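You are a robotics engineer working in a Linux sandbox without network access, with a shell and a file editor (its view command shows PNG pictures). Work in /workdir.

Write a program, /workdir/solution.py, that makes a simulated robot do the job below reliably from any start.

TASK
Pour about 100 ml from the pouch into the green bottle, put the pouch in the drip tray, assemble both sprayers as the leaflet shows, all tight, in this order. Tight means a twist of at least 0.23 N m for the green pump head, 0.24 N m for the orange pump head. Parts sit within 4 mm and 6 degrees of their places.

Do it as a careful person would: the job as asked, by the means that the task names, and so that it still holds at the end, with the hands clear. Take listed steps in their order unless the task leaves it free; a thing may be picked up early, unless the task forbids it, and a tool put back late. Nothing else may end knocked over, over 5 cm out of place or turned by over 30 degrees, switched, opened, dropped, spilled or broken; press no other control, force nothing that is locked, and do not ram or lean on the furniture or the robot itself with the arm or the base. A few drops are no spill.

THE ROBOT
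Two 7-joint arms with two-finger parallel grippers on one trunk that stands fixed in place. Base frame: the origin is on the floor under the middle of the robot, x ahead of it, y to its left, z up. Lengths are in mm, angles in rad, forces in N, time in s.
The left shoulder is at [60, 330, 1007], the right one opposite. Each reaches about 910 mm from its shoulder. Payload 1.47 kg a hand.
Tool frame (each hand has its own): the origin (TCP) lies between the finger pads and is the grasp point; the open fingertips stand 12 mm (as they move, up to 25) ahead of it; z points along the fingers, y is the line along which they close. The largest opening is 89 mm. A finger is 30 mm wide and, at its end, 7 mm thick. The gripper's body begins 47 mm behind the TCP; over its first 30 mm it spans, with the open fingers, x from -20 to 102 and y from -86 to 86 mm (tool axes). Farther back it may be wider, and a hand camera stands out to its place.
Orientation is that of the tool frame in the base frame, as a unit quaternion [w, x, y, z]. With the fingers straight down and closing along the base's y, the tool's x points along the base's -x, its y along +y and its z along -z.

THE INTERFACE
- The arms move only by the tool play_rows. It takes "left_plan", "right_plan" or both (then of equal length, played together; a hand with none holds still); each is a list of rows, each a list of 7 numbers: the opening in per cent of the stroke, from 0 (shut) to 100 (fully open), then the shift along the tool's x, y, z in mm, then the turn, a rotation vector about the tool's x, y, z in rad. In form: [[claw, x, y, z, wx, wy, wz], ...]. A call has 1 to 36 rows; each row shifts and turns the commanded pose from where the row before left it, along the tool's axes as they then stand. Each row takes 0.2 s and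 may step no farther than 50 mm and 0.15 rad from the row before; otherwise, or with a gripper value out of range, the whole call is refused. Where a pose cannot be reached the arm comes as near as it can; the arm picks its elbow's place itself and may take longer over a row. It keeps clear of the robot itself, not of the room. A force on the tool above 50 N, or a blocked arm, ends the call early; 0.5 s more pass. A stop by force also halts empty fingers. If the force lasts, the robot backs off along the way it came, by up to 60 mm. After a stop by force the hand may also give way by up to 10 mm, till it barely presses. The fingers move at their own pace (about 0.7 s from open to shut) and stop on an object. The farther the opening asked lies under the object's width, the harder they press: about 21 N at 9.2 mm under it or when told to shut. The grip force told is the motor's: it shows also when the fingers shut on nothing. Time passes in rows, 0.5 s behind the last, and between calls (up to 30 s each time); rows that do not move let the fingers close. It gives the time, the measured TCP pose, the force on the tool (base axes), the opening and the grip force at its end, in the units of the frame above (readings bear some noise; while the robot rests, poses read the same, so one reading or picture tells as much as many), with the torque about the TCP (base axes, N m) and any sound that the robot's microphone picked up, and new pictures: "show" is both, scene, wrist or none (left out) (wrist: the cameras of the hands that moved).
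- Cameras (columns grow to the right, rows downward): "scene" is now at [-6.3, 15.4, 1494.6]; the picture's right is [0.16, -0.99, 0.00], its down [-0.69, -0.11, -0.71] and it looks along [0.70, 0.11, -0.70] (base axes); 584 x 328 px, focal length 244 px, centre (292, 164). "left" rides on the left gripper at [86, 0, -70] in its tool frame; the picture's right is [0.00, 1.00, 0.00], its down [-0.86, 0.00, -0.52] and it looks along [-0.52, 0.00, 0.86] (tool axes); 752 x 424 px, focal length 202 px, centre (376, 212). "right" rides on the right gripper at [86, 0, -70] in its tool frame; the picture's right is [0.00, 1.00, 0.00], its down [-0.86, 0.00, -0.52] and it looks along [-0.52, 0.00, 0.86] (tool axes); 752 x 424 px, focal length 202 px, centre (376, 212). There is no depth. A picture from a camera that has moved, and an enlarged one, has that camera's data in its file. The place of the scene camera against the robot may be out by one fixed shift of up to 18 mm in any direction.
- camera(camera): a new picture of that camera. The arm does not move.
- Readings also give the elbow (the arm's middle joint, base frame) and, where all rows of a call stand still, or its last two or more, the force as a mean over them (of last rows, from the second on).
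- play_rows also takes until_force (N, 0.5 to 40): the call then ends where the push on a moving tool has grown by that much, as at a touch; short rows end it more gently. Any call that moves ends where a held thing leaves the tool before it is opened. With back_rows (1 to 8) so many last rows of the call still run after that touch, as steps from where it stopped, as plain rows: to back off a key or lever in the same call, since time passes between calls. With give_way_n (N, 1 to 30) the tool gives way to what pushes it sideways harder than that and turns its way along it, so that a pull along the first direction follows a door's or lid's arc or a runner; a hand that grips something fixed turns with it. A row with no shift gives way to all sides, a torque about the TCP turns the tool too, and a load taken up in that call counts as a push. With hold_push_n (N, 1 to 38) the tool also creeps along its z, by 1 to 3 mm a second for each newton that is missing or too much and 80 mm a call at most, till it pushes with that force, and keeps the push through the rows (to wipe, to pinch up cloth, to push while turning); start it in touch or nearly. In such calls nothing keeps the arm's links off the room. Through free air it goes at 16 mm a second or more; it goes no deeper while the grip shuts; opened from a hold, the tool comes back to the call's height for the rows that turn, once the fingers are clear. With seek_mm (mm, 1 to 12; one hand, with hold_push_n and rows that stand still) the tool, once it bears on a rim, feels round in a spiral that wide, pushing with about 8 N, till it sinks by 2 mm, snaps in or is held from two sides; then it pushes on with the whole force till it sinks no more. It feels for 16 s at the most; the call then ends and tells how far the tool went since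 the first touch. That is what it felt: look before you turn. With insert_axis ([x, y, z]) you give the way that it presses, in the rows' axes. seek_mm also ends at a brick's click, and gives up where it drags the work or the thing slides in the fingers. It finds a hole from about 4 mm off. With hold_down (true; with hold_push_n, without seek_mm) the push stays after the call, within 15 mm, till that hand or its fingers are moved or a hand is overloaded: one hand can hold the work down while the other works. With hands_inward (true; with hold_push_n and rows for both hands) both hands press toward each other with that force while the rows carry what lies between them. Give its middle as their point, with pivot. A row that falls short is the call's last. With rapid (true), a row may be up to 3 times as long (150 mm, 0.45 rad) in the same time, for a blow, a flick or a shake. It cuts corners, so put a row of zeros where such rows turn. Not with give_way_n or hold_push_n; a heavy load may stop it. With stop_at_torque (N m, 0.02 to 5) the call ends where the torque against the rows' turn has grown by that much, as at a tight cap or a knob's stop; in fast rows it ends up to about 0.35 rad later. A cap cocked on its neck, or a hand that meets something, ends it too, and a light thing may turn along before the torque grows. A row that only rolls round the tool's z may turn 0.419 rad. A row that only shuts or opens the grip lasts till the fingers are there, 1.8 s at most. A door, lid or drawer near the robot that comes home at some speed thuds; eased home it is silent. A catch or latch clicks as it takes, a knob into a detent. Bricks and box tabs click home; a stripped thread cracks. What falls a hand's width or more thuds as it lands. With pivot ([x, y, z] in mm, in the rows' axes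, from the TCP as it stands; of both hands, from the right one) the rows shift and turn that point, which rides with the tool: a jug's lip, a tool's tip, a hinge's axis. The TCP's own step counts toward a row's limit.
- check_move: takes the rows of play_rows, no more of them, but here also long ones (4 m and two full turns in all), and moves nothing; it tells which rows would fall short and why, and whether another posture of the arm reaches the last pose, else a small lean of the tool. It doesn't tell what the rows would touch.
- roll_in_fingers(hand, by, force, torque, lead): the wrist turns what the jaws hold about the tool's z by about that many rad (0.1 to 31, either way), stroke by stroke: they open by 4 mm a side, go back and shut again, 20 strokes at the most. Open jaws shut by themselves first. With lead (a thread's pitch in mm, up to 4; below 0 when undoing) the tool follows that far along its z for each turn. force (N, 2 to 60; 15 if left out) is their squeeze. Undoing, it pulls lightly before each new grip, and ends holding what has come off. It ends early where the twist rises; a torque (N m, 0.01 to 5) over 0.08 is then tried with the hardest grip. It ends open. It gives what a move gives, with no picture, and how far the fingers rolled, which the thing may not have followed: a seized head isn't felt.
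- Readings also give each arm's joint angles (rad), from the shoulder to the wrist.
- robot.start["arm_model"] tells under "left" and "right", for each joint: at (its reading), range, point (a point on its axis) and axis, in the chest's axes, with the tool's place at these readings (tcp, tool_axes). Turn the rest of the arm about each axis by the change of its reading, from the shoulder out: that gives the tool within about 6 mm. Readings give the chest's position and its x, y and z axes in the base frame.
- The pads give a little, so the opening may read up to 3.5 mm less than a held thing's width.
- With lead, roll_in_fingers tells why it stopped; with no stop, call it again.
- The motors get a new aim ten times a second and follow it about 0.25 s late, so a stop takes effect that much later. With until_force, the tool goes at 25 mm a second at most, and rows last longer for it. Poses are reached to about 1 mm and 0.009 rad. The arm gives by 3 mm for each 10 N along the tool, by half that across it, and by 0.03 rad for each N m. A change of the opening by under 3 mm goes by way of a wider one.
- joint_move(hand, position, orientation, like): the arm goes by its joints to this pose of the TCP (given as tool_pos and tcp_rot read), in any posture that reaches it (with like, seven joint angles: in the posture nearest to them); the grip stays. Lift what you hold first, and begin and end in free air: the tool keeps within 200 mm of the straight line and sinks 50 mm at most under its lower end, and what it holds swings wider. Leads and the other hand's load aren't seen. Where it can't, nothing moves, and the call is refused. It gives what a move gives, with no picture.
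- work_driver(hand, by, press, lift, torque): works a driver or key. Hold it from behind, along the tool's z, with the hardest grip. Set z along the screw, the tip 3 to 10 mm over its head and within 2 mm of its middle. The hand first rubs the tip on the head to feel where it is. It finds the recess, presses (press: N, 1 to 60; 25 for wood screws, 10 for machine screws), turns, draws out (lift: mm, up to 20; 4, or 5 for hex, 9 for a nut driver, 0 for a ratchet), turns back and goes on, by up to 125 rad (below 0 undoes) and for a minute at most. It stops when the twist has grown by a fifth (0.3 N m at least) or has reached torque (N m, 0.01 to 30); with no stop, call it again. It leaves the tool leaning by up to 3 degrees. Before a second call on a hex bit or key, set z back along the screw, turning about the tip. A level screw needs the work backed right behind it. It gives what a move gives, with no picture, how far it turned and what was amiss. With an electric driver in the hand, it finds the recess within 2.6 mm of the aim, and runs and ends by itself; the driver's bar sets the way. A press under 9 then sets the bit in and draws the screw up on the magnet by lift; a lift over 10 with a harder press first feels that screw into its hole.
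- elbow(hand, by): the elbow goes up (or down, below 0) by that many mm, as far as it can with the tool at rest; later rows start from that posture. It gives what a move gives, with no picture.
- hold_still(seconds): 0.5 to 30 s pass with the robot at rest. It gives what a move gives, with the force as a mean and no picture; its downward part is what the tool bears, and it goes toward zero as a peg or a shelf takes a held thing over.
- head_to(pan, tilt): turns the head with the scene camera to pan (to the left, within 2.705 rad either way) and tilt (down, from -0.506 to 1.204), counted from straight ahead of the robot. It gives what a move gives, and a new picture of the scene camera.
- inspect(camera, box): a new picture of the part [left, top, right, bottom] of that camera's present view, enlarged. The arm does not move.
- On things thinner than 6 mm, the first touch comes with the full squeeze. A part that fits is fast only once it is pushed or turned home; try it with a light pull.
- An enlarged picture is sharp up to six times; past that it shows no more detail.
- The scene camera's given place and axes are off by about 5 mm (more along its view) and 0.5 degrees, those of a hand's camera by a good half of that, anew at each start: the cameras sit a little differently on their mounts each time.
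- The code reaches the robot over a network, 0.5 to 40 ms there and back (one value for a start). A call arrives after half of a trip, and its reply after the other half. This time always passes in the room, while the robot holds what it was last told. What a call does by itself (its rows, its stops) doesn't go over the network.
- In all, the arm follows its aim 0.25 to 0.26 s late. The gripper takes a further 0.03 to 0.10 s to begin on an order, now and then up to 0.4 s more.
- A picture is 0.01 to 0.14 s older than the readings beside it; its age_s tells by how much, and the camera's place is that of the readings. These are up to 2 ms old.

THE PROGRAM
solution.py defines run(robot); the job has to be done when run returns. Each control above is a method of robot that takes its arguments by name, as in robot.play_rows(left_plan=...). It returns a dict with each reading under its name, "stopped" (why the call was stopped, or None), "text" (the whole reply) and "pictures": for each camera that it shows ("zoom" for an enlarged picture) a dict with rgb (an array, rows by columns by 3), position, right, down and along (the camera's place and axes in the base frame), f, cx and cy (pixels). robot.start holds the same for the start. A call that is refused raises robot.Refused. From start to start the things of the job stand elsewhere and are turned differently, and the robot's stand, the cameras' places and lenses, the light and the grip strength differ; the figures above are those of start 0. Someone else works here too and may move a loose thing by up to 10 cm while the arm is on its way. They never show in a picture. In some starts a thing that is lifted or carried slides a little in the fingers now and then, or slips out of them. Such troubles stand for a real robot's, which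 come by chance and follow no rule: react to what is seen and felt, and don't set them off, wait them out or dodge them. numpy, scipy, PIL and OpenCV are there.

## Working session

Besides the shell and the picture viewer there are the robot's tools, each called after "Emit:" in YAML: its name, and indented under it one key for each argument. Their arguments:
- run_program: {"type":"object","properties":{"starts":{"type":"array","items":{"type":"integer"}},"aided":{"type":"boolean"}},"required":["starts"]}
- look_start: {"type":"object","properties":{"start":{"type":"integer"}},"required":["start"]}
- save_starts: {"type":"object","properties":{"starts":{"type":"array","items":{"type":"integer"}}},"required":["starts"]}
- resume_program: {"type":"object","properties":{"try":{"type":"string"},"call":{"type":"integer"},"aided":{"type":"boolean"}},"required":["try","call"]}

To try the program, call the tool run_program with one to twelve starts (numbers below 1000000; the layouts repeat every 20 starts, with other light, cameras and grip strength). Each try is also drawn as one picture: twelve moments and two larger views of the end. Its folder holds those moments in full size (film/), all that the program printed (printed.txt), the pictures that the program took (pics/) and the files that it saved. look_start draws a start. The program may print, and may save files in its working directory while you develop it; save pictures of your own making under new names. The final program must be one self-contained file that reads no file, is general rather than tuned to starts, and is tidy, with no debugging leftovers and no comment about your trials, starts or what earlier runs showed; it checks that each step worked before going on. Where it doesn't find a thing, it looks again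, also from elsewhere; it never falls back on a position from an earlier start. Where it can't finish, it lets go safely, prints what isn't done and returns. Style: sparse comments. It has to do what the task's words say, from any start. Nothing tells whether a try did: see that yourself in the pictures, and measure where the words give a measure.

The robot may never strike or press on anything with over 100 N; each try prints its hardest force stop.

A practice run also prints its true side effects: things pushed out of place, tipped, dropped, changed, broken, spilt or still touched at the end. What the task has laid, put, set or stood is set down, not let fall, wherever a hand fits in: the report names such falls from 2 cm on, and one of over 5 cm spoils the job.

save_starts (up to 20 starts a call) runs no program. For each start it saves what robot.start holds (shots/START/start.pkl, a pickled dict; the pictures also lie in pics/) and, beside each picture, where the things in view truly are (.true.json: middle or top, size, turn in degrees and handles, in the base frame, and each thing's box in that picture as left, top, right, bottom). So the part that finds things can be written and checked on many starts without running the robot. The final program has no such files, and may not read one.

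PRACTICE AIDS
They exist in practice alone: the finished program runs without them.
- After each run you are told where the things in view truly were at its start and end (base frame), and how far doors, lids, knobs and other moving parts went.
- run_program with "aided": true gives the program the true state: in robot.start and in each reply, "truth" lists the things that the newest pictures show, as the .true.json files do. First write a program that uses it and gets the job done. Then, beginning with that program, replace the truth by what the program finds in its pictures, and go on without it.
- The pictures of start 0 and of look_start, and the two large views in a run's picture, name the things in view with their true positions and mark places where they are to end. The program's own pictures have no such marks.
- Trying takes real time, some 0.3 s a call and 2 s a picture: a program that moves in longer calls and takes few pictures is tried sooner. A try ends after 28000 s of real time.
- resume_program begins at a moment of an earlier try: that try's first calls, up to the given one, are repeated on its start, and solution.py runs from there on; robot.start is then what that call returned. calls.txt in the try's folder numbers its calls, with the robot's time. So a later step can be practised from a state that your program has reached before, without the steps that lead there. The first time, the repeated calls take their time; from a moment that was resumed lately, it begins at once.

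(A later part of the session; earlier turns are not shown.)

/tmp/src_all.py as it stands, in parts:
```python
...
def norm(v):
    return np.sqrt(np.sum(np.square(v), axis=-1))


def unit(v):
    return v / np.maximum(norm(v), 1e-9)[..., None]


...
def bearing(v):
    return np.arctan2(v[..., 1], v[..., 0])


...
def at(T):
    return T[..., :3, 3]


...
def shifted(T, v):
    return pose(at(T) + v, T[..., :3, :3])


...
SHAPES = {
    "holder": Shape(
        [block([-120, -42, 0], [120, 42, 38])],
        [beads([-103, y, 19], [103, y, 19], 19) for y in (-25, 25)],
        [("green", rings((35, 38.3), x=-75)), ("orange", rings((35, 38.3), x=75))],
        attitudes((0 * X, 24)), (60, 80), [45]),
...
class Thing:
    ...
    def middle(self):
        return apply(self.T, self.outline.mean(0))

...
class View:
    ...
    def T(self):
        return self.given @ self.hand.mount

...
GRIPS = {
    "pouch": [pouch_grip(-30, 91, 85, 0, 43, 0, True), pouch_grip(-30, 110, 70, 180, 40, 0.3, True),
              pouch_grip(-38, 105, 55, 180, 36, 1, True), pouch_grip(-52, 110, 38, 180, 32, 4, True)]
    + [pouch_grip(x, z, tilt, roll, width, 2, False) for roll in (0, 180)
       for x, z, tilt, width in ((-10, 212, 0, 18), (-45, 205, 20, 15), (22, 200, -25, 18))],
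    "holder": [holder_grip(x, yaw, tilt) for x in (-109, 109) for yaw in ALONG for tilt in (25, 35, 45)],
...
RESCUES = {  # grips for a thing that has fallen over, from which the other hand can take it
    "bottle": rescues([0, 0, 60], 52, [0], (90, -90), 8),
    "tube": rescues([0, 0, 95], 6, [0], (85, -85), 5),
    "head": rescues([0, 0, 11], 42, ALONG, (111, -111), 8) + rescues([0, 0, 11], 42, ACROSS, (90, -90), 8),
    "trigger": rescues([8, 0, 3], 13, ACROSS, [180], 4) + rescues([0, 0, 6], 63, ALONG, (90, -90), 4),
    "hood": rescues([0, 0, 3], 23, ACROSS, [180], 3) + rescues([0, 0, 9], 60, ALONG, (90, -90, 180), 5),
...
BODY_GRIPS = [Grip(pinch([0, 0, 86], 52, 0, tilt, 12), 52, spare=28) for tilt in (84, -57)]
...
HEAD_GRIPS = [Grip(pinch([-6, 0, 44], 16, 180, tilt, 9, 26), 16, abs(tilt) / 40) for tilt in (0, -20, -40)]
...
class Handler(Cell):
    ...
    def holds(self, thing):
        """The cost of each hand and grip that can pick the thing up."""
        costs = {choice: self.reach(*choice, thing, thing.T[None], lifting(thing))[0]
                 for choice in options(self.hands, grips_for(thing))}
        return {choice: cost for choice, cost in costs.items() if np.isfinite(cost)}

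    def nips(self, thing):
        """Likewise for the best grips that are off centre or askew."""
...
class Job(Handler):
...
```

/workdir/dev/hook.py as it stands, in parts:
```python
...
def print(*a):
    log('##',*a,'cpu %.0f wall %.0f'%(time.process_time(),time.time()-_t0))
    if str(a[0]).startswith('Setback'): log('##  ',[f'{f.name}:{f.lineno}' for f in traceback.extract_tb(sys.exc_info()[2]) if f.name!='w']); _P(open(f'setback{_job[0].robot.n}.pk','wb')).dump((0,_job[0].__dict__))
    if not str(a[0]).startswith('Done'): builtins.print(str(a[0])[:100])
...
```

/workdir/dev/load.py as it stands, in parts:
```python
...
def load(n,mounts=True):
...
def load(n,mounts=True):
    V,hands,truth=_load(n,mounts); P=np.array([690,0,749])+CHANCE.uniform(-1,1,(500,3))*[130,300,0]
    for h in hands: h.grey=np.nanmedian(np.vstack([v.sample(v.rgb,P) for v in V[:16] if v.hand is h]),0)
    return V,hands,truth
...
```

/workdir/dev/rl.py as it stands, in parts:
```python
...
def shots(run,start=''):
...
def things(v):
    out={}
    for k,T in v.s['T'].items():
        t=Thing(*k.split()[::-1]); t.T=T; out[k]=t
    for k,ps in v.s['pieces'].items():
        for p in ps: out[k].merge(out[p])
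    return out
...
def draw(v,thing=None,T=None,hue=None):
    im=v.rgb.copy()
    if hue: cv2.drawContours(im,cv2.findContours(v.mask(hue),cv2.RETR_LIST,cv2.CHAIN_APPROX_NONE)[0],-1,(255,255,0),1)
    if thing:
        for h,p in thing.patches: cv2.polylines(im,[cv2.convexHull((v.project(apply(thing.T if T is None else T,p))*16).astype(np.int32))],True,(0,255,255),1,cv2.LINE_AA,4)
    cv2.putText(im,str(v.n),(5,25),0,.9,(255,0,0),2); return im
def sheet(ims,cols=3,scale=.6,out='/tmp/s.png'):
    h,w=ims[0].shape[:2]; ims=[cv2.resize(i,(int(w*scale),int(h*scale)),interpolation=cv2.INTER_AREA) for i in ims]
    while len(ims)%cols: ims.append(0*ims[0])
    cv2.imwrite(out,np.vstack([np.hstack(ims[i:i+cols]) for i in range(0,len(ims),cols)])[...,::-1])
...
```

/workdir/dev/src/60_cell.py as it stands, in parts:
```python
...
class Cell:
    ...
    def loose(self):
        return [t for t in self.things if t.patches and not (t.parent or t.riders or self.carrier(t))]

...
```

```bash
cd /workdir; for s in 14 17; do grep -B14 -A2 "bottle has been moved" runs/050_start$s/log.txt | grep -v " pic " | cut -c1-130; grep "bottle" runs/050_start$s/log.txt | grep "^==\|^!!" | head -8 | cut -c1-100; echo; done; grep -B16 -A1 "fingers missed" runs/050_start14/log.txt | grep -v " pic " | cut -c1-130; grep "^## \|^!! " runs/050_start14/log.txt | sed -n '/STEP 12/,$p' | cut -c1-150 | head -40; grep "^## \|^!! " runs/050_start15/log.txt | cut -c1-150
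```

```text
#171 t=272 jump<sweep<sweep ~2.0 R [748.3 -432.1 1049.8] F[0.5 0.0 -0.2] Tz-0.03 w83.7 
#172 t=274 jump<sweep<sweep ~2.0 R [809.2 8.0 815.1] F[0.0 -0.2 -0.4] Tz-0.04 w83.7 
#173 t=275 photo<confirm<seize ~1.1 L [434.7 534.1 1158.5] F[0.37 0.08 -0.11] Tz0.04 w34.5 R [810.1 7.0 815.4] F[-0.27 -0.14 -0.26
#175 t=276 photo<confirm<seize ~1.0 L [434.7 534.1 1158.5] F[-0.04 0.04 -0.02] Tz0.03 w34.5 R [810.1 7.0 815.4] F[-0.11 -0.18 0.13
   fit orange bottle 1 q 0.0 moved [ 0. -0. -0.] [ 0.  0. -0.]
#177 t=278 jump<sweep<travel ~3.1 L [802.5 98.9 915.3] F[-0.8 -0.4 -0.8] Tz0.0 w34.5 
#178 t=279 photo<closeups<confirm ~1.2 L [802.7 100.1 916.6] F[-0.12 0.13 -0.09] Tz0.0 w34.5 R [810.1 7.0 815.4] F[-0.15 -0.16 -0.
   fit orange bottle 1 q 0.0 moved [ 0.  0. -0.] [-0.  0.  0.]
#180 t=280 photo<closeups<confirm ~1.3 L [802.7 100.1 916.4] F[0.04 0.0 -0.12] Tz-0.03 w34.5 R [810.1 7.0 815.4] F[0.08 -0.15 -0.0
   fit orange bottle 1 q 0.0 moved [ 0.  0. -0.] [-0.  0.  0.]
## Setback: the orange bottle has been moved. cpu 33 wall 449
##   ['attempt:2113', 'fit_bottle:1950', 'drop_in:1938', 'take:1691', 'pick:1563', 'seize:1547', 'confirm:1341']
#182 t=282 jump<sweep<travel ~2.5 L [434.1 533.8 1158.7] F[-0.2 0.2 0.1] Tz-0.02 w34.5 
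== survey green bottle err [-0.8  0.8 -0.   0.   0. ] tilt 0 age 0
== survey orange bottle err [277.9 396.4 -14.8   0.   11.8] tilt 0 age 0
== study orange bottle err [236.6 397.9 -31.    0.  123.5] tilt 0 age 0
== survey green bottle err [-1.1  0.7 -0.   0.   0. ] tilt 0 age 0
== survey orange bottle err [ 0.2  0.5 -1.1  0.   2.8] tilt 0 age 0
== study orange bottle err [-0.3  0.2 -0.   0.   0. ] tilt 0 age 0
== confirm orange bottle err [-0.2  0.2 -0.   0.   0. ] tilt 0 age 0
!! slid orange bottle by [ 103.  -62. -145.] tilt 0>90 yaw 64.0

#235 t=365 photo<confirm<seize ~1.2 L [544.3 258.5 950.8] F[0.12 -0.19 -0.11] Tz0.01 w54.0 R [435.0 -534.0 1158.7] F[0.24 -0.34 0.
   fit green bottle 1 q 0.0 moved [0. 0. 0.] [0. 0. 0.]
#237 t=368 jump<sweep<sweep ~4.1 R [623.4 -306.6 1053.8] F[-0.2 0.6 0.6] Tz-0.02 w34.4 
#238 t=371 jump<sweep<sweep ~3.7 R [412.6 182.8 867.0] F[0.5 0.0 -0.1] Tz0.04 w34.4 
#239 t=372 photo<closeups<confirm ~1.8 L [544.3 258.6 950.8] F[-0.3 0.09 -0.1] Tz0.01 w54.0 R [412.7 182.7 867.0] F[0.37 0.13 0.09
   fit green bottle 1 q 0.0 moved [0. 0. 0.] [ 0. -0. -0.]
#241 t=375 jump<sweep<travel ~4.5 R [442.8 10.5 917.7] F[0.3 0.1 0.4] Tz-0.02 w34.9 
#242 t=378 jump<sweep<travel ~3.8 R [578.5 135.1 947.4] F[-0.2 0.0 0.2] Tz0.0 w34.9 
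#243 t=379 photo<closeups<confirm ~1.2 L [544.3 258.6 950.8] F[0.0 -0.14 -0.17] Tz-0.01 w54.0 R [578.3 134.9 947.3] F[-0.06 -0.06 
   fit green bottle 1 q 0.0 moved [0. 0. 0.] [0. 0. 0.]
## Setback: the green bottle has been moved. cpu 32 wall 640
##   ['attempt:2113', 'fit_bottle:1950', 'drop_in:1938', 'take:1682', 'pick:1563', 'seize:1547', 'confirm:1341']
#245 t=382 jump<sweep<travel ~2.9 L [434.9 534.5 1159.1] F[0.2 -0.4 -0.7] Tz0.01 w54.0 
== survey green bottle err [-0.4  0.3 -0.   0.   0. ] tilt 0 age 0
== survey orange bottle err [-1.9  0.7 -0.   0.   0. ] tilt 0 age 0
== study green bottle err [-0.5 -0.3  0.   0.   0. ] tilt 0 age 0
== confirm green bottle err [-0.6 -0.1 -0.   0.   0. ] tilt 0 age 0
== examine green bottle err [-0.3 -0.1 -0.8  0.   0.4] tilt 0 age 0 in hand [ 1.1 -0.   0.3] [ 0.  -
== study green bottle err [-0.2 -1.1 -0.   0.   0. ] tilt 0 age 0
== survey green bottle err [ 0.3 -0.6 -1.1  0.   1.5] tilt 0 age 0
== survey orange bottle err [-1.5  0.9 -0.   0.   0. ] tilt 0 age 0

   rec orange trigger [508.  71. 760.] lean 149 q 0.53 lead 0.05
== study orange trigger err [ -1.1   0.6   1.    4.2 114.7] tilt 34 age 0
#639 t=988 jaws<seize<pick ~2.4 L [420.0 -42.9 830.5] F[-0.18 -0.14 -0.13] Tz0.0 w28.6 
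#640 t=990 jump<sweep<travel ~3.3 L [472.5 67.8 812.4] F[0.9 0.1 -0.2] Tz-0.03 w28.6 
#641 t=991 photo<confirm<seize ~1.1 L [472.6 67.7 812.3] F[-0.1 -0.34 -0.13] Tz-0.01 w28.6 R [434.2 -534.2 1159.6] F[0.21 0.41 0.2
#643 t=992 photo<confirm<seize ~1.2 L [472.6 67.6 812.3] F[-0.03 -0.1 0.14] Tz0.0 w28.6 R [434.2 -534.2 1159.6] F[0.13 -0.3 -0.01]
   fit orange trigger 1 q 0.6 moved [-0.1 -0.3  0.1] [0.  0.1 0.2]
   fit orange trigger 4 q 0.52 moved [-0.1 -0.2  0.1] [0.2 0.3 0.5]
== confirm orange trigger err [ -1.2   0.4   1.1   4.7 114.9] tilt 34 age 0
#645 t=993 settle<clasp<seize ~1.0 L [473.9 66.9 812.3] F[0.3 -1.1 0.0] Tz0.0 w28.6 
#646 t=994 settle<clasp<seize ~0.9 L [472.5 66.8 813.3] F[-0.7 0.1 0.1] Tz-0.01 w28.6 
#647 t=995 settle<clasp<seize ~0.9 L [473.2 66.1 812.6] F[-0.1 0.4 -0.5] Tz0.02 w28.6 
#648 t=997 feel<clasp<seize ~3.1 L [495.8 73.9 774.7] F[-0.1 0.8 0.1] Tz-0.01 w28.6 
#649 t=999 jaws<clasp<seize ~3.4 L [495.3 74.1 775.0] F[-1.01 0.07 0.82] Tz0.01 w0.0 stopped in row 1 (left hand): the held thing 
## Setback: the fingers missed the orange trigger. cpu 82 wall 1650
##   ['attempt:2113', 'snap_on:2074', 'take:1682', 'pick:1563', 'seize:1549', 'clasp:1092']
## STEP 12 snap_on trigger orange at call 586
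## Setback: the fingers missed the orange trigger. cpu 82 wall 1650
##   ['attempt:2113', 'snap_on:2074', 'take:1682', 'pick:1563', 'seize:1549', 'clasp:1092']
!! moved orange bottle by [3. 0. 0.] tilt 0>0 yaw 111.0
!! moved orange pump head by [ 2. -2. -1.] tilt 0>1 yaw 173.0
## Setback: the orange trigger does not go in. cpu 98 wall 2125
##   ['attempt:2113', 'snap_on:2078', 'insert:1934']
## Setback: the orange trigger does not go in. cpu 112 wall 2539
##   ['attempt:2113', 'snap_on:2078', 'insert:1934']
## FAILED STEP 12
## Done: fit the orange trigger. cpu 112 wall 2573
## STEP 13 snap_on nozzle orange at call 1055
!! moved orange pump head by [0. 3. 0.] tilt 1>0 yaw -98.0
!! moved orange pump head by [-2. -3.  0.] tilt 0>0 yaw -99.0
## Done: fit the orange nozzle. cpu 119 wall 2746
## STEP 14 snap_on hood orange at call 1145
!! moved orange pump head by [0. 3. 0.] tilt 0>0 yaw -158.0
!! moved orange nozzle by [-34.  27.   0.] tilt 99>99 yaw -35.0
## CRASH Traceback (most recent call last):
## MODE ['o', 'head']
## Done: pour into the green bottle. cpu 1 wall 0
## Done: put the pouch in the drip tray. cpu 1 wall 0
## STEP 2 site_holder at call 1
## FORCED DROP green head [655.1, -226.6, 854.2]
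!! slid green pump head by [  0.   1. -45.] tilt 1>0 yaw 31.0
## Setback: the green head slipped out of the fingers. cpu 55 wall 432
##   ['attempt:2113', 'site_holder:1889', 'put_aside:1700', 'bring:1696', 'set_down:1581', 'begin:1488', 'begin:990', 'travel:1077', 'sweep:949', 'jum
## Setback: the holder has been moved. cpu 67 wall 593
##   ['attempt:2113', 'site_holder:1889', 'put_aside:1700', 'bring:1696', 'take:1682', 'pick:1563', 'seize:1547', 'confirm:1333']
## Setback: no hand can bring the green trigger to its place. cpu 81 wall 760
##   ['attempt:2113', 'site_holder:1889', 'put_aside:1700', 'bring:1696', 'take:1693']
## Not done: set out the holder, fit the green sprayer's bottle, fit the orange sprayer's bottle, fit the green sprayer's tube, fit the orange sprayer
```

```bash
cd /workdir; grep "orange bottle" runs/050_start14/log.txt | head -12 | cut -c1-100; echo; grep -v "^#[0-9]" runs/050_start15/log.txt | grep "holder\|green trigger\|Setback" | cut -c1-110; echo; cat runs/050_*/log.txt | grep "^== survey" | python3 -c "
import sys,re,numpy as np
n=0
for l in sys.stdin:
    m=re.search(r'err \[(.*?)\]',l)
    if m:
        e=np.abs(np.array(m[1].split(),float)); n+=1
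        if e[:3].max()>6 or e[3:].max()>15 and 'nozzle' not in l: print(l.strip())
print(n)"; ./py <<'E'
V=shots(50,17); ims=[]
for n,v in V.items():
    if 225<n<245:
        W=things(v); ims.append(draw(v,W['green bottle'],hue='green')); print(n,v.s['truth']['green bottle'][0]['centre'],at(W['green bottle'].T))
sheet(ims[:9],3,.5)
E
```

```text
   rec orange bottle [933.  19. 736.] lean 12 q 0.54 lead 0.05
== survey orange bottle err [277.9 396.4 -14.8   0.   11.8] tilt 0 age 0
   rec orange bottle [831.  30. 734.] lean 51 q 0.43 lead 0.00
   rec orange bottle [818.  20. 748.] lean 54 q 0.51 lead 0.04
   rec orange bottle [939.  -1. 841.] lean 128 q 0.52 lead 0.03
   rec orange bottle [942.  -2. 834.] lean 124 q 0.56 lead 0.17
== study orange bottle err [236.6 397.9 -31.    0.  123.5] tilt 0 age 0
   fit orange bottle 1 q 0.0 moved [ 0. -0. -0.] [ 0.  0. -0.]
   fit orange bottle 1 q 0.0 moved [ 0.  0. -0.] [-0.  0.  0.]
   fit orange bottle 1 q 0.0 moved [ 0.  0. -0.] [-0.  0.  0.]
## Setback: the orange bottle has been moved. cpu 33 wall 449
   rec orange bottle [ 641. -387.  748.] lean 3 q 0.81 lead 0.76

## STEP 2 site_holder at call 1
   rec holder [718.  76. 749.] lean 0 q 0.76 lead 0.32
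   rec holder [750. 127. 749.] lean 0 q 0.34 lead 0.31
   rec green trigger [559. 114. 740.] lean 0 q 0.51 lead 0.05
   rec holder [718.  76. 749.] lean 0 q 0.77 lead 0.33
   rec holder [750. 128. 749.] lean 0 q 0.35 lead 0.32
   rec holder [744. 123. 749.] lean 0 q 0.34 lead 0.31
   rec green trigger [559. 115. 740.] lean 0 q 0.55 lead 0.10
== survey holder err [-0.2  1.1 -0.   0.5  0. ] tilt 0 age 0
== survey green trigger err [0.8 1.8 0.  0.1 0. ] tilt 0 age 0
## Setback: the green head slipped out of the fingers. cpu 55 wall 432
##   ['attempt:2113', 'site_holder:1889', 'put_aside:1700', 'bring:1696', 'set_down:1581', 'begin:1488', 'begi
   rec holder [718.  76. 749.] lean 0 q 0.78 lead 0.33
   rec holder [750. 128. 749.] lean 0 q 0.36 lead 0.34
   rec green trigger [559. 114. 740.] lean 0 q 0.51 lead 0.04
== survey holder err [-0.2  1.3 -0.   0.5  0. ] tilt 0 age 0
== survey green trigger err [ 0.8  1.3 -0.   0.   0. ] tilt 0 age 0
   rec green trigger [558. 113. 740.] lean 0 q 0.48 lead 0.05
== study green trigger err [ 0.3  0.4 -0.  -0.4  0. ] tilt 0 age 0
## Setback: the holder has been moved. cpu 67 wall 593
##   ['attempt:2113', 'site_holder:1889', 'put_aside:1700', 'bring:1696', 'take:1682', 'pick:1563', 'seize:154
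   rec holder [718.  76. 749.] lean 0 q 0.77 lead 0.33
   rec holder [751. 128. 749.] lean 0 q 0.37 lead 0.30
   rec green trigger [559. 115. 740.] lean 0 q 0.51 lead 0.07
== survey holder err [-0.1  1.  -0.   0.4  0. ] tilt 0 age 0
== survey green trigger err [0.5 2.2 0.  1.  0. ] tilt 0 age 0
   rec green trigger [559. 114. 740.] lean 0 q 0.56 lead 0.08
== study green trigger err [ 1.   1.  -0.  -1.6  0. ] tilt 0 age 0
## Setback: no hand can bring the green trigger to its place. cpu 81 wall 760
##   ['attempt:2113', 'site_holder:1889', 'put_aside:1700', 'bring:1696', 'take:1693']
## Not done: set out the holder, fit the green sprayer's bottle, fit the orange sprayer's bottle, fit the gree

== survey orange bottle err [277.9 396.4 -14.8   0.   11.8] tilt 0 age 0
== survey green bottle err [-4.5 -2.7  3.3  0.  17.8] tilt 0 age 0
437
226 [558.0, 253.0, 824.0] [558. 251. 749.]
229 [558.0, 253.0, 824.0] [558. 251. 749.]
234 [558.0, 253.0, 824.0] [557.85 251.88 749.  ]
236 [558.0, 253.0, 824.0] [557.85 251.88 749.  ]
240 [558.0, 253.0, 824.0] [557.85 251.88 749.  ]
244 [558.0, 253.0, 824.0] [557.85 251.88 749.  ]
```

View /tmp/s.png

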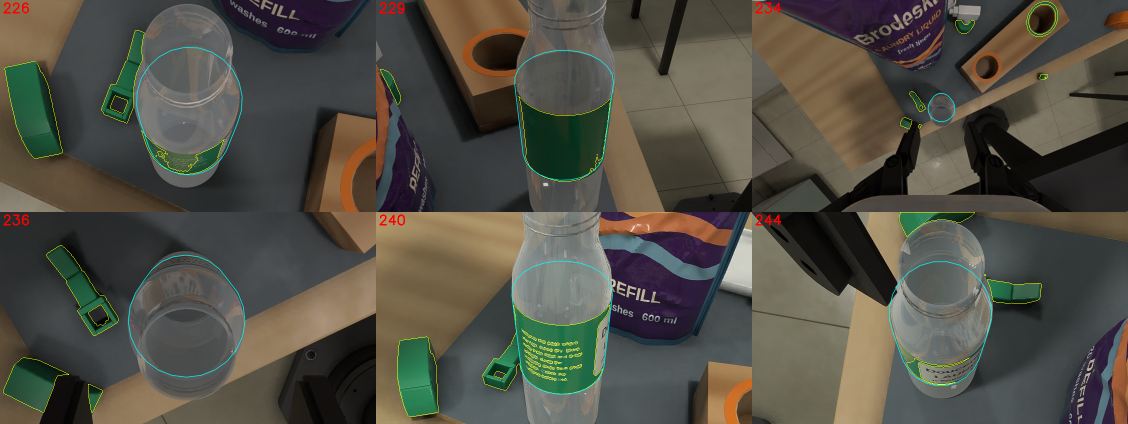

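```bash
cd /workdir; cat >> dev/rl.py <<'E'
def state(path):
    g=globals(); known={**{k:g[k] for k in('Job','Hand','Thing','Solid','View','Linkage','Grip')},**{'S'+k:v for k,v in SHAPES.items()},**{f'G{k}{i}':x for k,v in {**GRIPS,**{'r'+k:v for k,v in RESCUES.items()},'b':BODY_GRIPS,'h':HEAD_GRIPS}.items() for i,x in enumerate(v)}}
    class U(pickle.Unpickler):
        def persistent_load(s,k): return known.get(k)
    d=U(open('/workdir/runs/'+path,'rb')).load()[1]; j=Job.__new__(Job); j.__dict__.update(d)
    for h in j.hands: h.cell=j
    return j
E
ls runs/050_start15; ./py <<'E'
V=shots(50,15); v=[v for v in V.values() if 'confirm' in v.s['who']][-1]; W=things(v); t=W['holder']; s=at(v.T)-t.middle(); print(norm(s),unit(s))
sheet([draw(v,t,hue='green')],1,1)
j=state('050_start15/'+sorted(f for f in os.listdir('/workdir/runs/050_start15') if 'setback' in f)[-1]); t=j.parts['trigger','green']
for x in j.loose(): print(x,x.middle().round(),end='; ')
print(at(j.mat.T),np.degrees(bearing(j.mat.T[:3,0])), at(t.T),np.degrees(bearing(t.T[:3,0])))
print(j.holds(t),j.nips(t))
for dx in (-1,-2,-3): t.T=shifted(t.T,-X); print(len(j.holds(t)),len(j.nips(t)))
E
```

```text
calls.txt
film
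film.png
log.txt
pics
printed.txt
setback161.pk
setback235.pk
setback311.pk
shots.pk
solution.py
state2.pk
313.26534867468735 [-0.97  0.23  0.01]
pouch [728. 451. 855.]; holder [718.  76. 787.]; green tube [ 759. -295.  917.]; orange tube [ 760. -243.  917.]; green bottle [696. 183. 826.]; orange bottle [ 671. -328.  826.]; green head [ 657. -223.  769.]; orange head [ 587. -381.  769.]; green hood [662. 496. 759.]; orange hood [ 663. -413.  763.]; green trigger [559. 115. 746.]; orange trigger [ 590. -242.  755.]; green nozzle [654. 332. 759.]; orange nozzle [ 825. -241.  758.]; [739.  33. 740.] 1.0658141036401504e-14 [559.   114.02 740.  ] 75.44466130539473
{} {}
4 0
8 0
8 0
```

View /tmp/s.png

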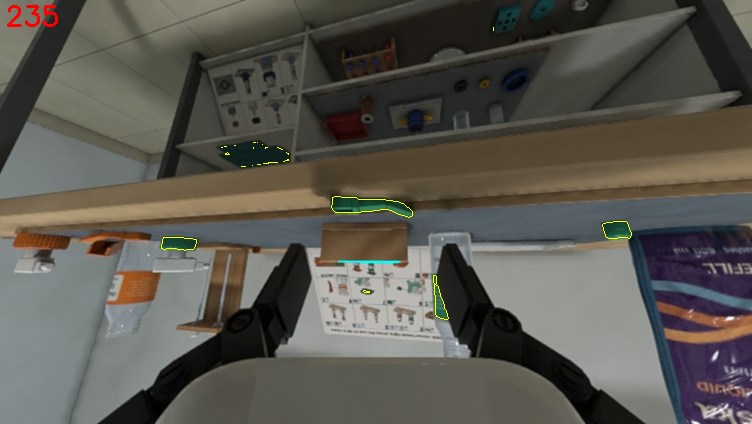

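```bash
cd /workdir/dev; wc -l src/*.py; cat src/50_hand.py
```

```text
   188 src/10_geom.py
   180 src/20_models.py
   106 src/30_views.py
   170 src/35_fit.py
   170 src/40_kin.py
   295 src/50_hand.py
   249 src/60_cell.py
   355 src/70_grips.py
   431 src/80_job.py
  2144 total


# ---------------------------------------------------------------- moving an arm

NEAREST = 310  # the tool stays this far ahead of the trunk
TABLE_TOP = block([455, -900, TABLE - 60], [1250, 900, TABLE])
FURNITURE = [block([965, -900, TABLE], [1250, 900, 1020]),  # the leaflet stands somewhere here
             block([-200, -490, 0], [215, 490, TABLE]), block([-200, -390, 0], [115, 390, 870]),
             block([-200, -200, 0], [110, 200, 1000]), post(60, 1000, 1400), post(110, 1400, 1600),
             block([500, -900, 1520], [1250, 900, 2000])]


class Space:
    """What a hand has to keep clear of. It may come close to the ground and to `near` things."""

    def __init__(self, hand, near=(), skip=(), alone=False):
        cell = hand.cell
        skip = [*skip, *(hand.load.family() if hand.load else [])]
        things = [thing for thing in cell.things if thing not in skip]
        near = [cell.mat, *near]
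        self.close = [TABLE_TOP] + solids_of(thing for thing in things if thing in near)
        self.wide = FURNITURE + solids_of(thing for thing in things if thing not in near)
        self.wide += cell.unseen + ([] if alone else hand.other.solids())

    def gap(self, centres, radii):
        touch = clearance(centres, radii, self.close)
        return np.minimum(clearance(centres, radii, self.wide), np.where(touch < -0.3, touch + 2.3, ROOMY))


class Hand:
    def __init__(self, cell, name, start):
        self.cell, self.name = cell, name
        self.side = 1 if name == "left" else -1
        self.link = Linkage(start["arm_model"][name], start["chest position"])
        self.other = self.load = self.hold = self.grip = self.origin = self.exit = None
        self.lens, self.mount, self.grey = start["pictures"][name], np.eye(4), None
        self.pixels = np.array(np.shape(self.lens["rgb"])[1::-1], float)
        self.read(start)
        self.aim, self.opening = self.T, self.width
        self.rest = np.array([0.5 * self.side, -0.3, 0, 1.85, 0, 1.4, 0])

    def read(self, reply):
        def reading(key):
            return np.array(reply[f"{self.name}_{key}"], float)

        self.T = pose(reading("tool_pos"), Rotation.from_quat(np.roll(reading("tcp_rot"), -1)).as_matrix())
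        self.q = reading("joint angles") * self.link.signs
        self.width, self.torque = float(reading("width")), reading("torque")
        self.force = reading("mean force" if f"{self.name}_mean force" in reply else "force")
        if self.load:
            self.load.move(self.T @ self.hold)

    def frame(self, T, points):
        """Where the camera shows the points with the tool at this pose, in shares of its picture."""
        d = apply(inv(T @ LENS @ self.mount), points)
        return ([self.lens["cx"], self.lens["cy"]] + self.lens["f"] * d[..., :2] / np.maximum(d[..., 2:], 1)) / self.pixels

    def solids(self):
        return [s.moved(self.T) for s in hand_solids(self.width)] + self.link.solids(self.q)

    def balls(self):
        """Balls that cover the hand and its load, in the tool frame."""
        if not self.load:
            return hand_balls(self.width)
        extra = self.load.shape.balls
        return np.vstack([hand_balls(self.width), np.c_[apply(self.hold, extra[:, :3]), extra[:, 3]]])

    def rows(self, path):
        steps = inv(path[:-1]) @ path[1:]
        claw = np.full(len(steps), np.clip(self.opening / STROKE * 100, 0, 100))
        return np.column_stack([claw, at(steps), rotvec(steps[:, :3, :3])]).tolist()

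    def play(self, *keys, step=40.0, angle=0.13, **options):
        """Move along straight legs through the key poses."""
        path = [self.aim]
        for key in keys:
            path += list(between(legs(path[-1], key), step, angle)[1:])
        for first in range(0, len(path) - 1, 36):
            part = np.array(path[first:first + 37])
            reply = self.cell.call("play_rows", **{f"{self.name}_plan": self.rows(part)}, **options)
            cut_short = reply["stopped"] or "out of reach" in reply["text"]
            self.aim = self.T if cut_short else part[-1]
            if cut_short:
                break
        return reply

    def go(self, *keys, **options):
        reply = self.play(*keys, **options)
        if reply["stopped"]:
            raise Trouble(f"the {self.name} arm was stopped: {reply['stopped']}")
        if norm(at(self.T) - at(keys[-1])) > 8:
            raise NoWay(f"the {self.name} arm fell short")

    def settle(self, T, within=0.7):
        """Go to a pose in free air and take up what the arm falls short by."""
        self.go(T)
        for _ in range(2):
            if norm(at(T) - at(self.T)) > within:
                self.play(shifted(self.aim, 0.6 * (at(T) - at(self.T))))

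    def feel(self, shift, force, step=3.0):
        """Move slowly by this much at most, and tell whether the hand met something."""
        return bool(self.play(shifted(self.aim, shift), step=step, until_force=force)["stopped"])

    def jaws(self, opening):
        self.opening = float(np.clip(opening, 0, STROKE))
        return self.play(self.aim)

    def jump(self, q):
        """Go to a posture by the joints, and tell whether the controller took the order."""
        T = self.link.tool(q)
        try:
            reply = self.cell.call(
                "joint_move", hand=self.name, position=at(T).tolist(), like=(q * self.link.signs).tolist(),
                orientation=np.roll(Rotation.from_matrix(T[:3, :3]).as_quat(), 1).tolist())
        except self.cell.robot.Refused:
            return False
        self.aim = self.T if reply["stopped"] else T
        if reply["stopped"]:
            raise Trouble(f"the {self.name} arm was stopped: {reply['stopped']}")
        return True

    def sweep(self, start, end):
        """Take the tool along a way that is straight in joint space.

        joint_move keeps to such a way only if it is short and the wrist isn't bent back.
        """
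        path = self.link.tool(np.linspace(start, end, 13))
        way = at(path)
        if end[5] > UNBENT:
            bulge = norm(way - np.linspace(way[0], way[-1], 13)).max()
            hasty = self.load and norm(np.diff(way, axis=0)).sum() > 300
            if hasty or bulge > 150 or way[:, 2].min() < way[[0, -1], 2].min() - 35:
                self.sweep(start, (start + end) / 2)
                self.sweep((start + end) / 2, end)
                return
            if self.jump(end):
                return
        rows = max(norm(np.diff(way, axis=0)).max() / 44, norm(twist(path[:-1], path[1:])).max() / 0.135)
        self.go(*self.link.tool(np.linspace(start, end, int(12 * rows) + 2)[1:]), step=49, angle=0.148)

    def rate(self, strokes, space, balls, bias=0.0, enough=6, least=2.0):
        """Cost of each stroke (a row of key poses), inf if it won't do, and its first posture.

        The likelier strokes are tried first, until enough of them are good.
        """
        centres, radii = balls[:, :3], balls[:, 3]
        slack = np.minimum(self.link.slack(strokes), strokes[..., 0, 3] - NEAREST).min(1)
        bias = bias + np.where(slack > 0, np.maximum(30 - slack, 0) / 30, np.inf)
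        order = np.argsort(bias)[:np.isfinite(bias).sum()]
        costs, firsts = np.full(len(strokes), np.inf), np.zeros((len(strokes), 7))
        for k in range(0, len(order), 48):
            if np.isfinite(costs).sum() >= enough:
                break
            some = order[k:k + 48]
            some = some[space.gap(apply(strokes[some], centres), radii).min(1) > least]
            if len(some) == 0:
                continue
            Q, comfort = self.link.postures(strokes[some, 0])
            i, j = np.nonzero(np.isfinite(comfort))
            if len(i) == 0:
                continue
            path = between(strokes[some], 12, 0.1)
            gap = space.gap(apply(path, centres), radii).min(1)[i]
            joints, sound = self.link.track(Q[i, j], between(strokes[some[i]], 50, 0.2))
            gap = np.minimum(gap, space.gap(*self.link.balls(joints)).min(1))
            comfort[i, j] += np.where(sound & (gap > least), 2 * (1 - gap / ROOMY) ** 2, np.inf)
            comfort += (0.4 if self.load else 0.1) * np.abs(Q - self.q).max(-1)
            costs[some] = bias[some] + comfort.min(1)
            firsts[some] = Q[np.arange(len(some)), comfort.argmin(1)]
        return costs, firsts

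    def begin(self, strokes, space, balls, bias=0.0, **options):
        """Travel to the start of the best of these strokes, and tell which it is."""
        costs, firsts = self.rate(strokes, space, balls, bias, **options)
        for best in np.argsort(costs)[:min(np.isfinite(costs).sum(), 5)]:
            with contextlib.suppress(NoWay):
                self.travel(firsts[best])
                return best
        raise NoWay(f"the {self.name} arm has no room or reach")

    def stopovers(self, goal, scattered):
        """Postures through which a way from here to the goal may lead."""
        anchors = np.linspace(self.q, goal, 5)
        T = self.link.tool(anchors)
        inward = unit((self.link.shoulder - at(T)) * (X + Y))
        ends = [backed(T, 50), backed(T, 110)]
        ends += [shifted(T, up * Z + back * inward) for up, back in (
            (50, 0), (110, 30), (200, 80), (300, 160), (40, 130), (130, 230))]
        nod = rot(0.6 * np.cross(Z, T[:, :3, 2]))
        ends += [pose(at(T) + up * Z, nod @ T[:, :3, :3]) for up in (30, 130)]
        starts = np.tile(T, (len(ends), 1, 1))
        joints, sound = self.link.track(np.tile(anchors, (len(ends), 1)),
                                        between(legs(starts, np.vstack(ends)), 60, 1))
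        direct = np.array([shifted(T[0], share * (at(T[-1]) - at(T[0])) + up * Z) for up in (30, 120)
                           for share in (0.2, 0.5, 0.8)])
        direct[:, :3, :3] = np.tile(T[1:4, :3, :3], (2, 1, 1))
        midway, comfort = self.link.postures(direct)
        homes = [np.append(self.rest[:n], q[n:]) for q in (self.q, goal) for n in (4, 6)]
        nodes = np.vstack([joints[sound, -1], midway[np.isfinite(comfort)], homes, self.rest])
        seeds = CHANCE.choice(np.vstack([nodes, [self.q, goal] * 15]), scattered)
        extra = seeds + CHANCE.normal(size=seeds.shape) * [0.25, 0.2, 0.25, 0.2, 0.6, 0.5, 0.6]
        return np.vstack([nodes, np.clip(extra, self.link.low + 0.15, self.link.high - 0.15)])

    def route(self, goal, margin, scattered, low):
        """Postures that lead to the goal by joint moves with this much room, or None.

        A low route keeps the tool close over the table.
        """
        space, balls = Space(self), self.balls()
        solids = space.close + space.wide
        nearest, highest = (490, 90 + max(self.T[2, 3], self.link.tool(goal)[2, 3], 900)) if low else (NEAREST, 2000)

        def gaps(Q):
            T = self.link.tool(Q)
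            return np.min([clearance(apply(T, balls[:, :3]), balls[:, 3], solids), T[:, 0, 3] - nearest,
                           clearance(*self.link.balls(Q), solids) + 8, highest - T[:, 2, 3]], 0)

        def free(a, b):
            Q = np.linspace(a, b, int(np.abs(b - a) @ [40, 40, 30, 35, 20, 20, 8]) + 3)
            gap = gaps(Q)
            ramp = np.arange(len(Q)) * 0.7 - 1.5
            if (gap < np.minimum(margin, np.minimum(gap[0] + ramp, gap[-1] + ramp[::-1]))).any():
                return False
            path = self.link.tool(np.linspace(a, b, len(Q) // 8 + 3))
            if self.load and self.load.wet:
                leans = lean(path @ self.hold)
                if leans.max() > max(leans[0], leans[-1]) + 0.2:
                    return False
            if b[5] > UNBENT:
                return True
            joints, sound = self.link.track(a[None], path[None])
            return sound[0] and np.abs(joints[0, -1] - b)[3:].max() < 0.2

        if free(self.q, goal):
            return [goal]
        nodes = self.stopovers(goal, scattered)
        nodes = np.vstack([self.q, goal, nodes[gaps(nodes) > margin]])
        lengths = 0.7 + norm(nodes[:, None] - nodes)
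        checked = set()
        while True:
            previous = csgraph.dijkstra(lengths, indices=1, return_predecessors=True)[1]
            if previous[0] < 0:
                return None
            way = [0]
            while way[-1] != 1:
                way.append(previous[way[-1]])
            for a, b in zip(way, way[1:]):
                if (a, b) not in checked and not free(nodes[a], nodes[b]):
                    lengths[b, a] = 0
                    break
                checked.add((a, b))
            else:
                return list(nodes[way[1:]])

    def travel(self, goal):
        if np.abs(goal - self.q).max() < 0.1 and norm(at(self.link.tool(goal)) - at(self.T)) < 1.5:
            return
        ways = (self.route(goal, margin, scattered, low) for low in ([True, False] if self.load else [False])
                for margin, scattered in ((18, 0), (10, 60), (6, 120)))
        way = next(filter(None, ways), None)
        if way is None:
            raise NoWay(f"the {self.name} arm finds no way")
        for start, end in zip([self.q] + way, way):
            self.sweep(start, end)

    def park(self):
        if not self.grip:
            self.travel(self.rest)

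    def clasp(self, thing, grip):
        """Move in on the thing from close by and shut the fingers, which centres it between them."""
        target, self.exit, self.grip = thing.T @ grip.T, thing.T @ grip.entry, grip
        self.settle(self.exit)
        if self.feel(at(target) - at(self.exit), 5, step=5):
            raise Trouble(f"the fingers met something on their way to the {thing}")
        self.hold = pose(apply(inv(self.T), at(target)) * (X + Z)) @ inv(grip.T)
        self.jaws(0)
        if abs(self.width - grip.width) > grip.leeway:
            raise Trouble(f"the fingers missed the {thing}")
        thing.move(self.T @ self.hold)

    def let_go(self):
        self.exit = self.aim @ inv(self.grip.T) @ self.grip.entry
        self.withdraw()

    def withdraw(self):
        """Leave close quarters by the way that the hand came in."""
        if self.grip and not self.load:
            if self.opening < self.grip.opening:
                self.jaws(self.grip.opening)
            self.grip = self.hold = None
        way_out, self.exit = self.exit, None
        if way_out is not None:
            self.go(way_out, step=15)
```

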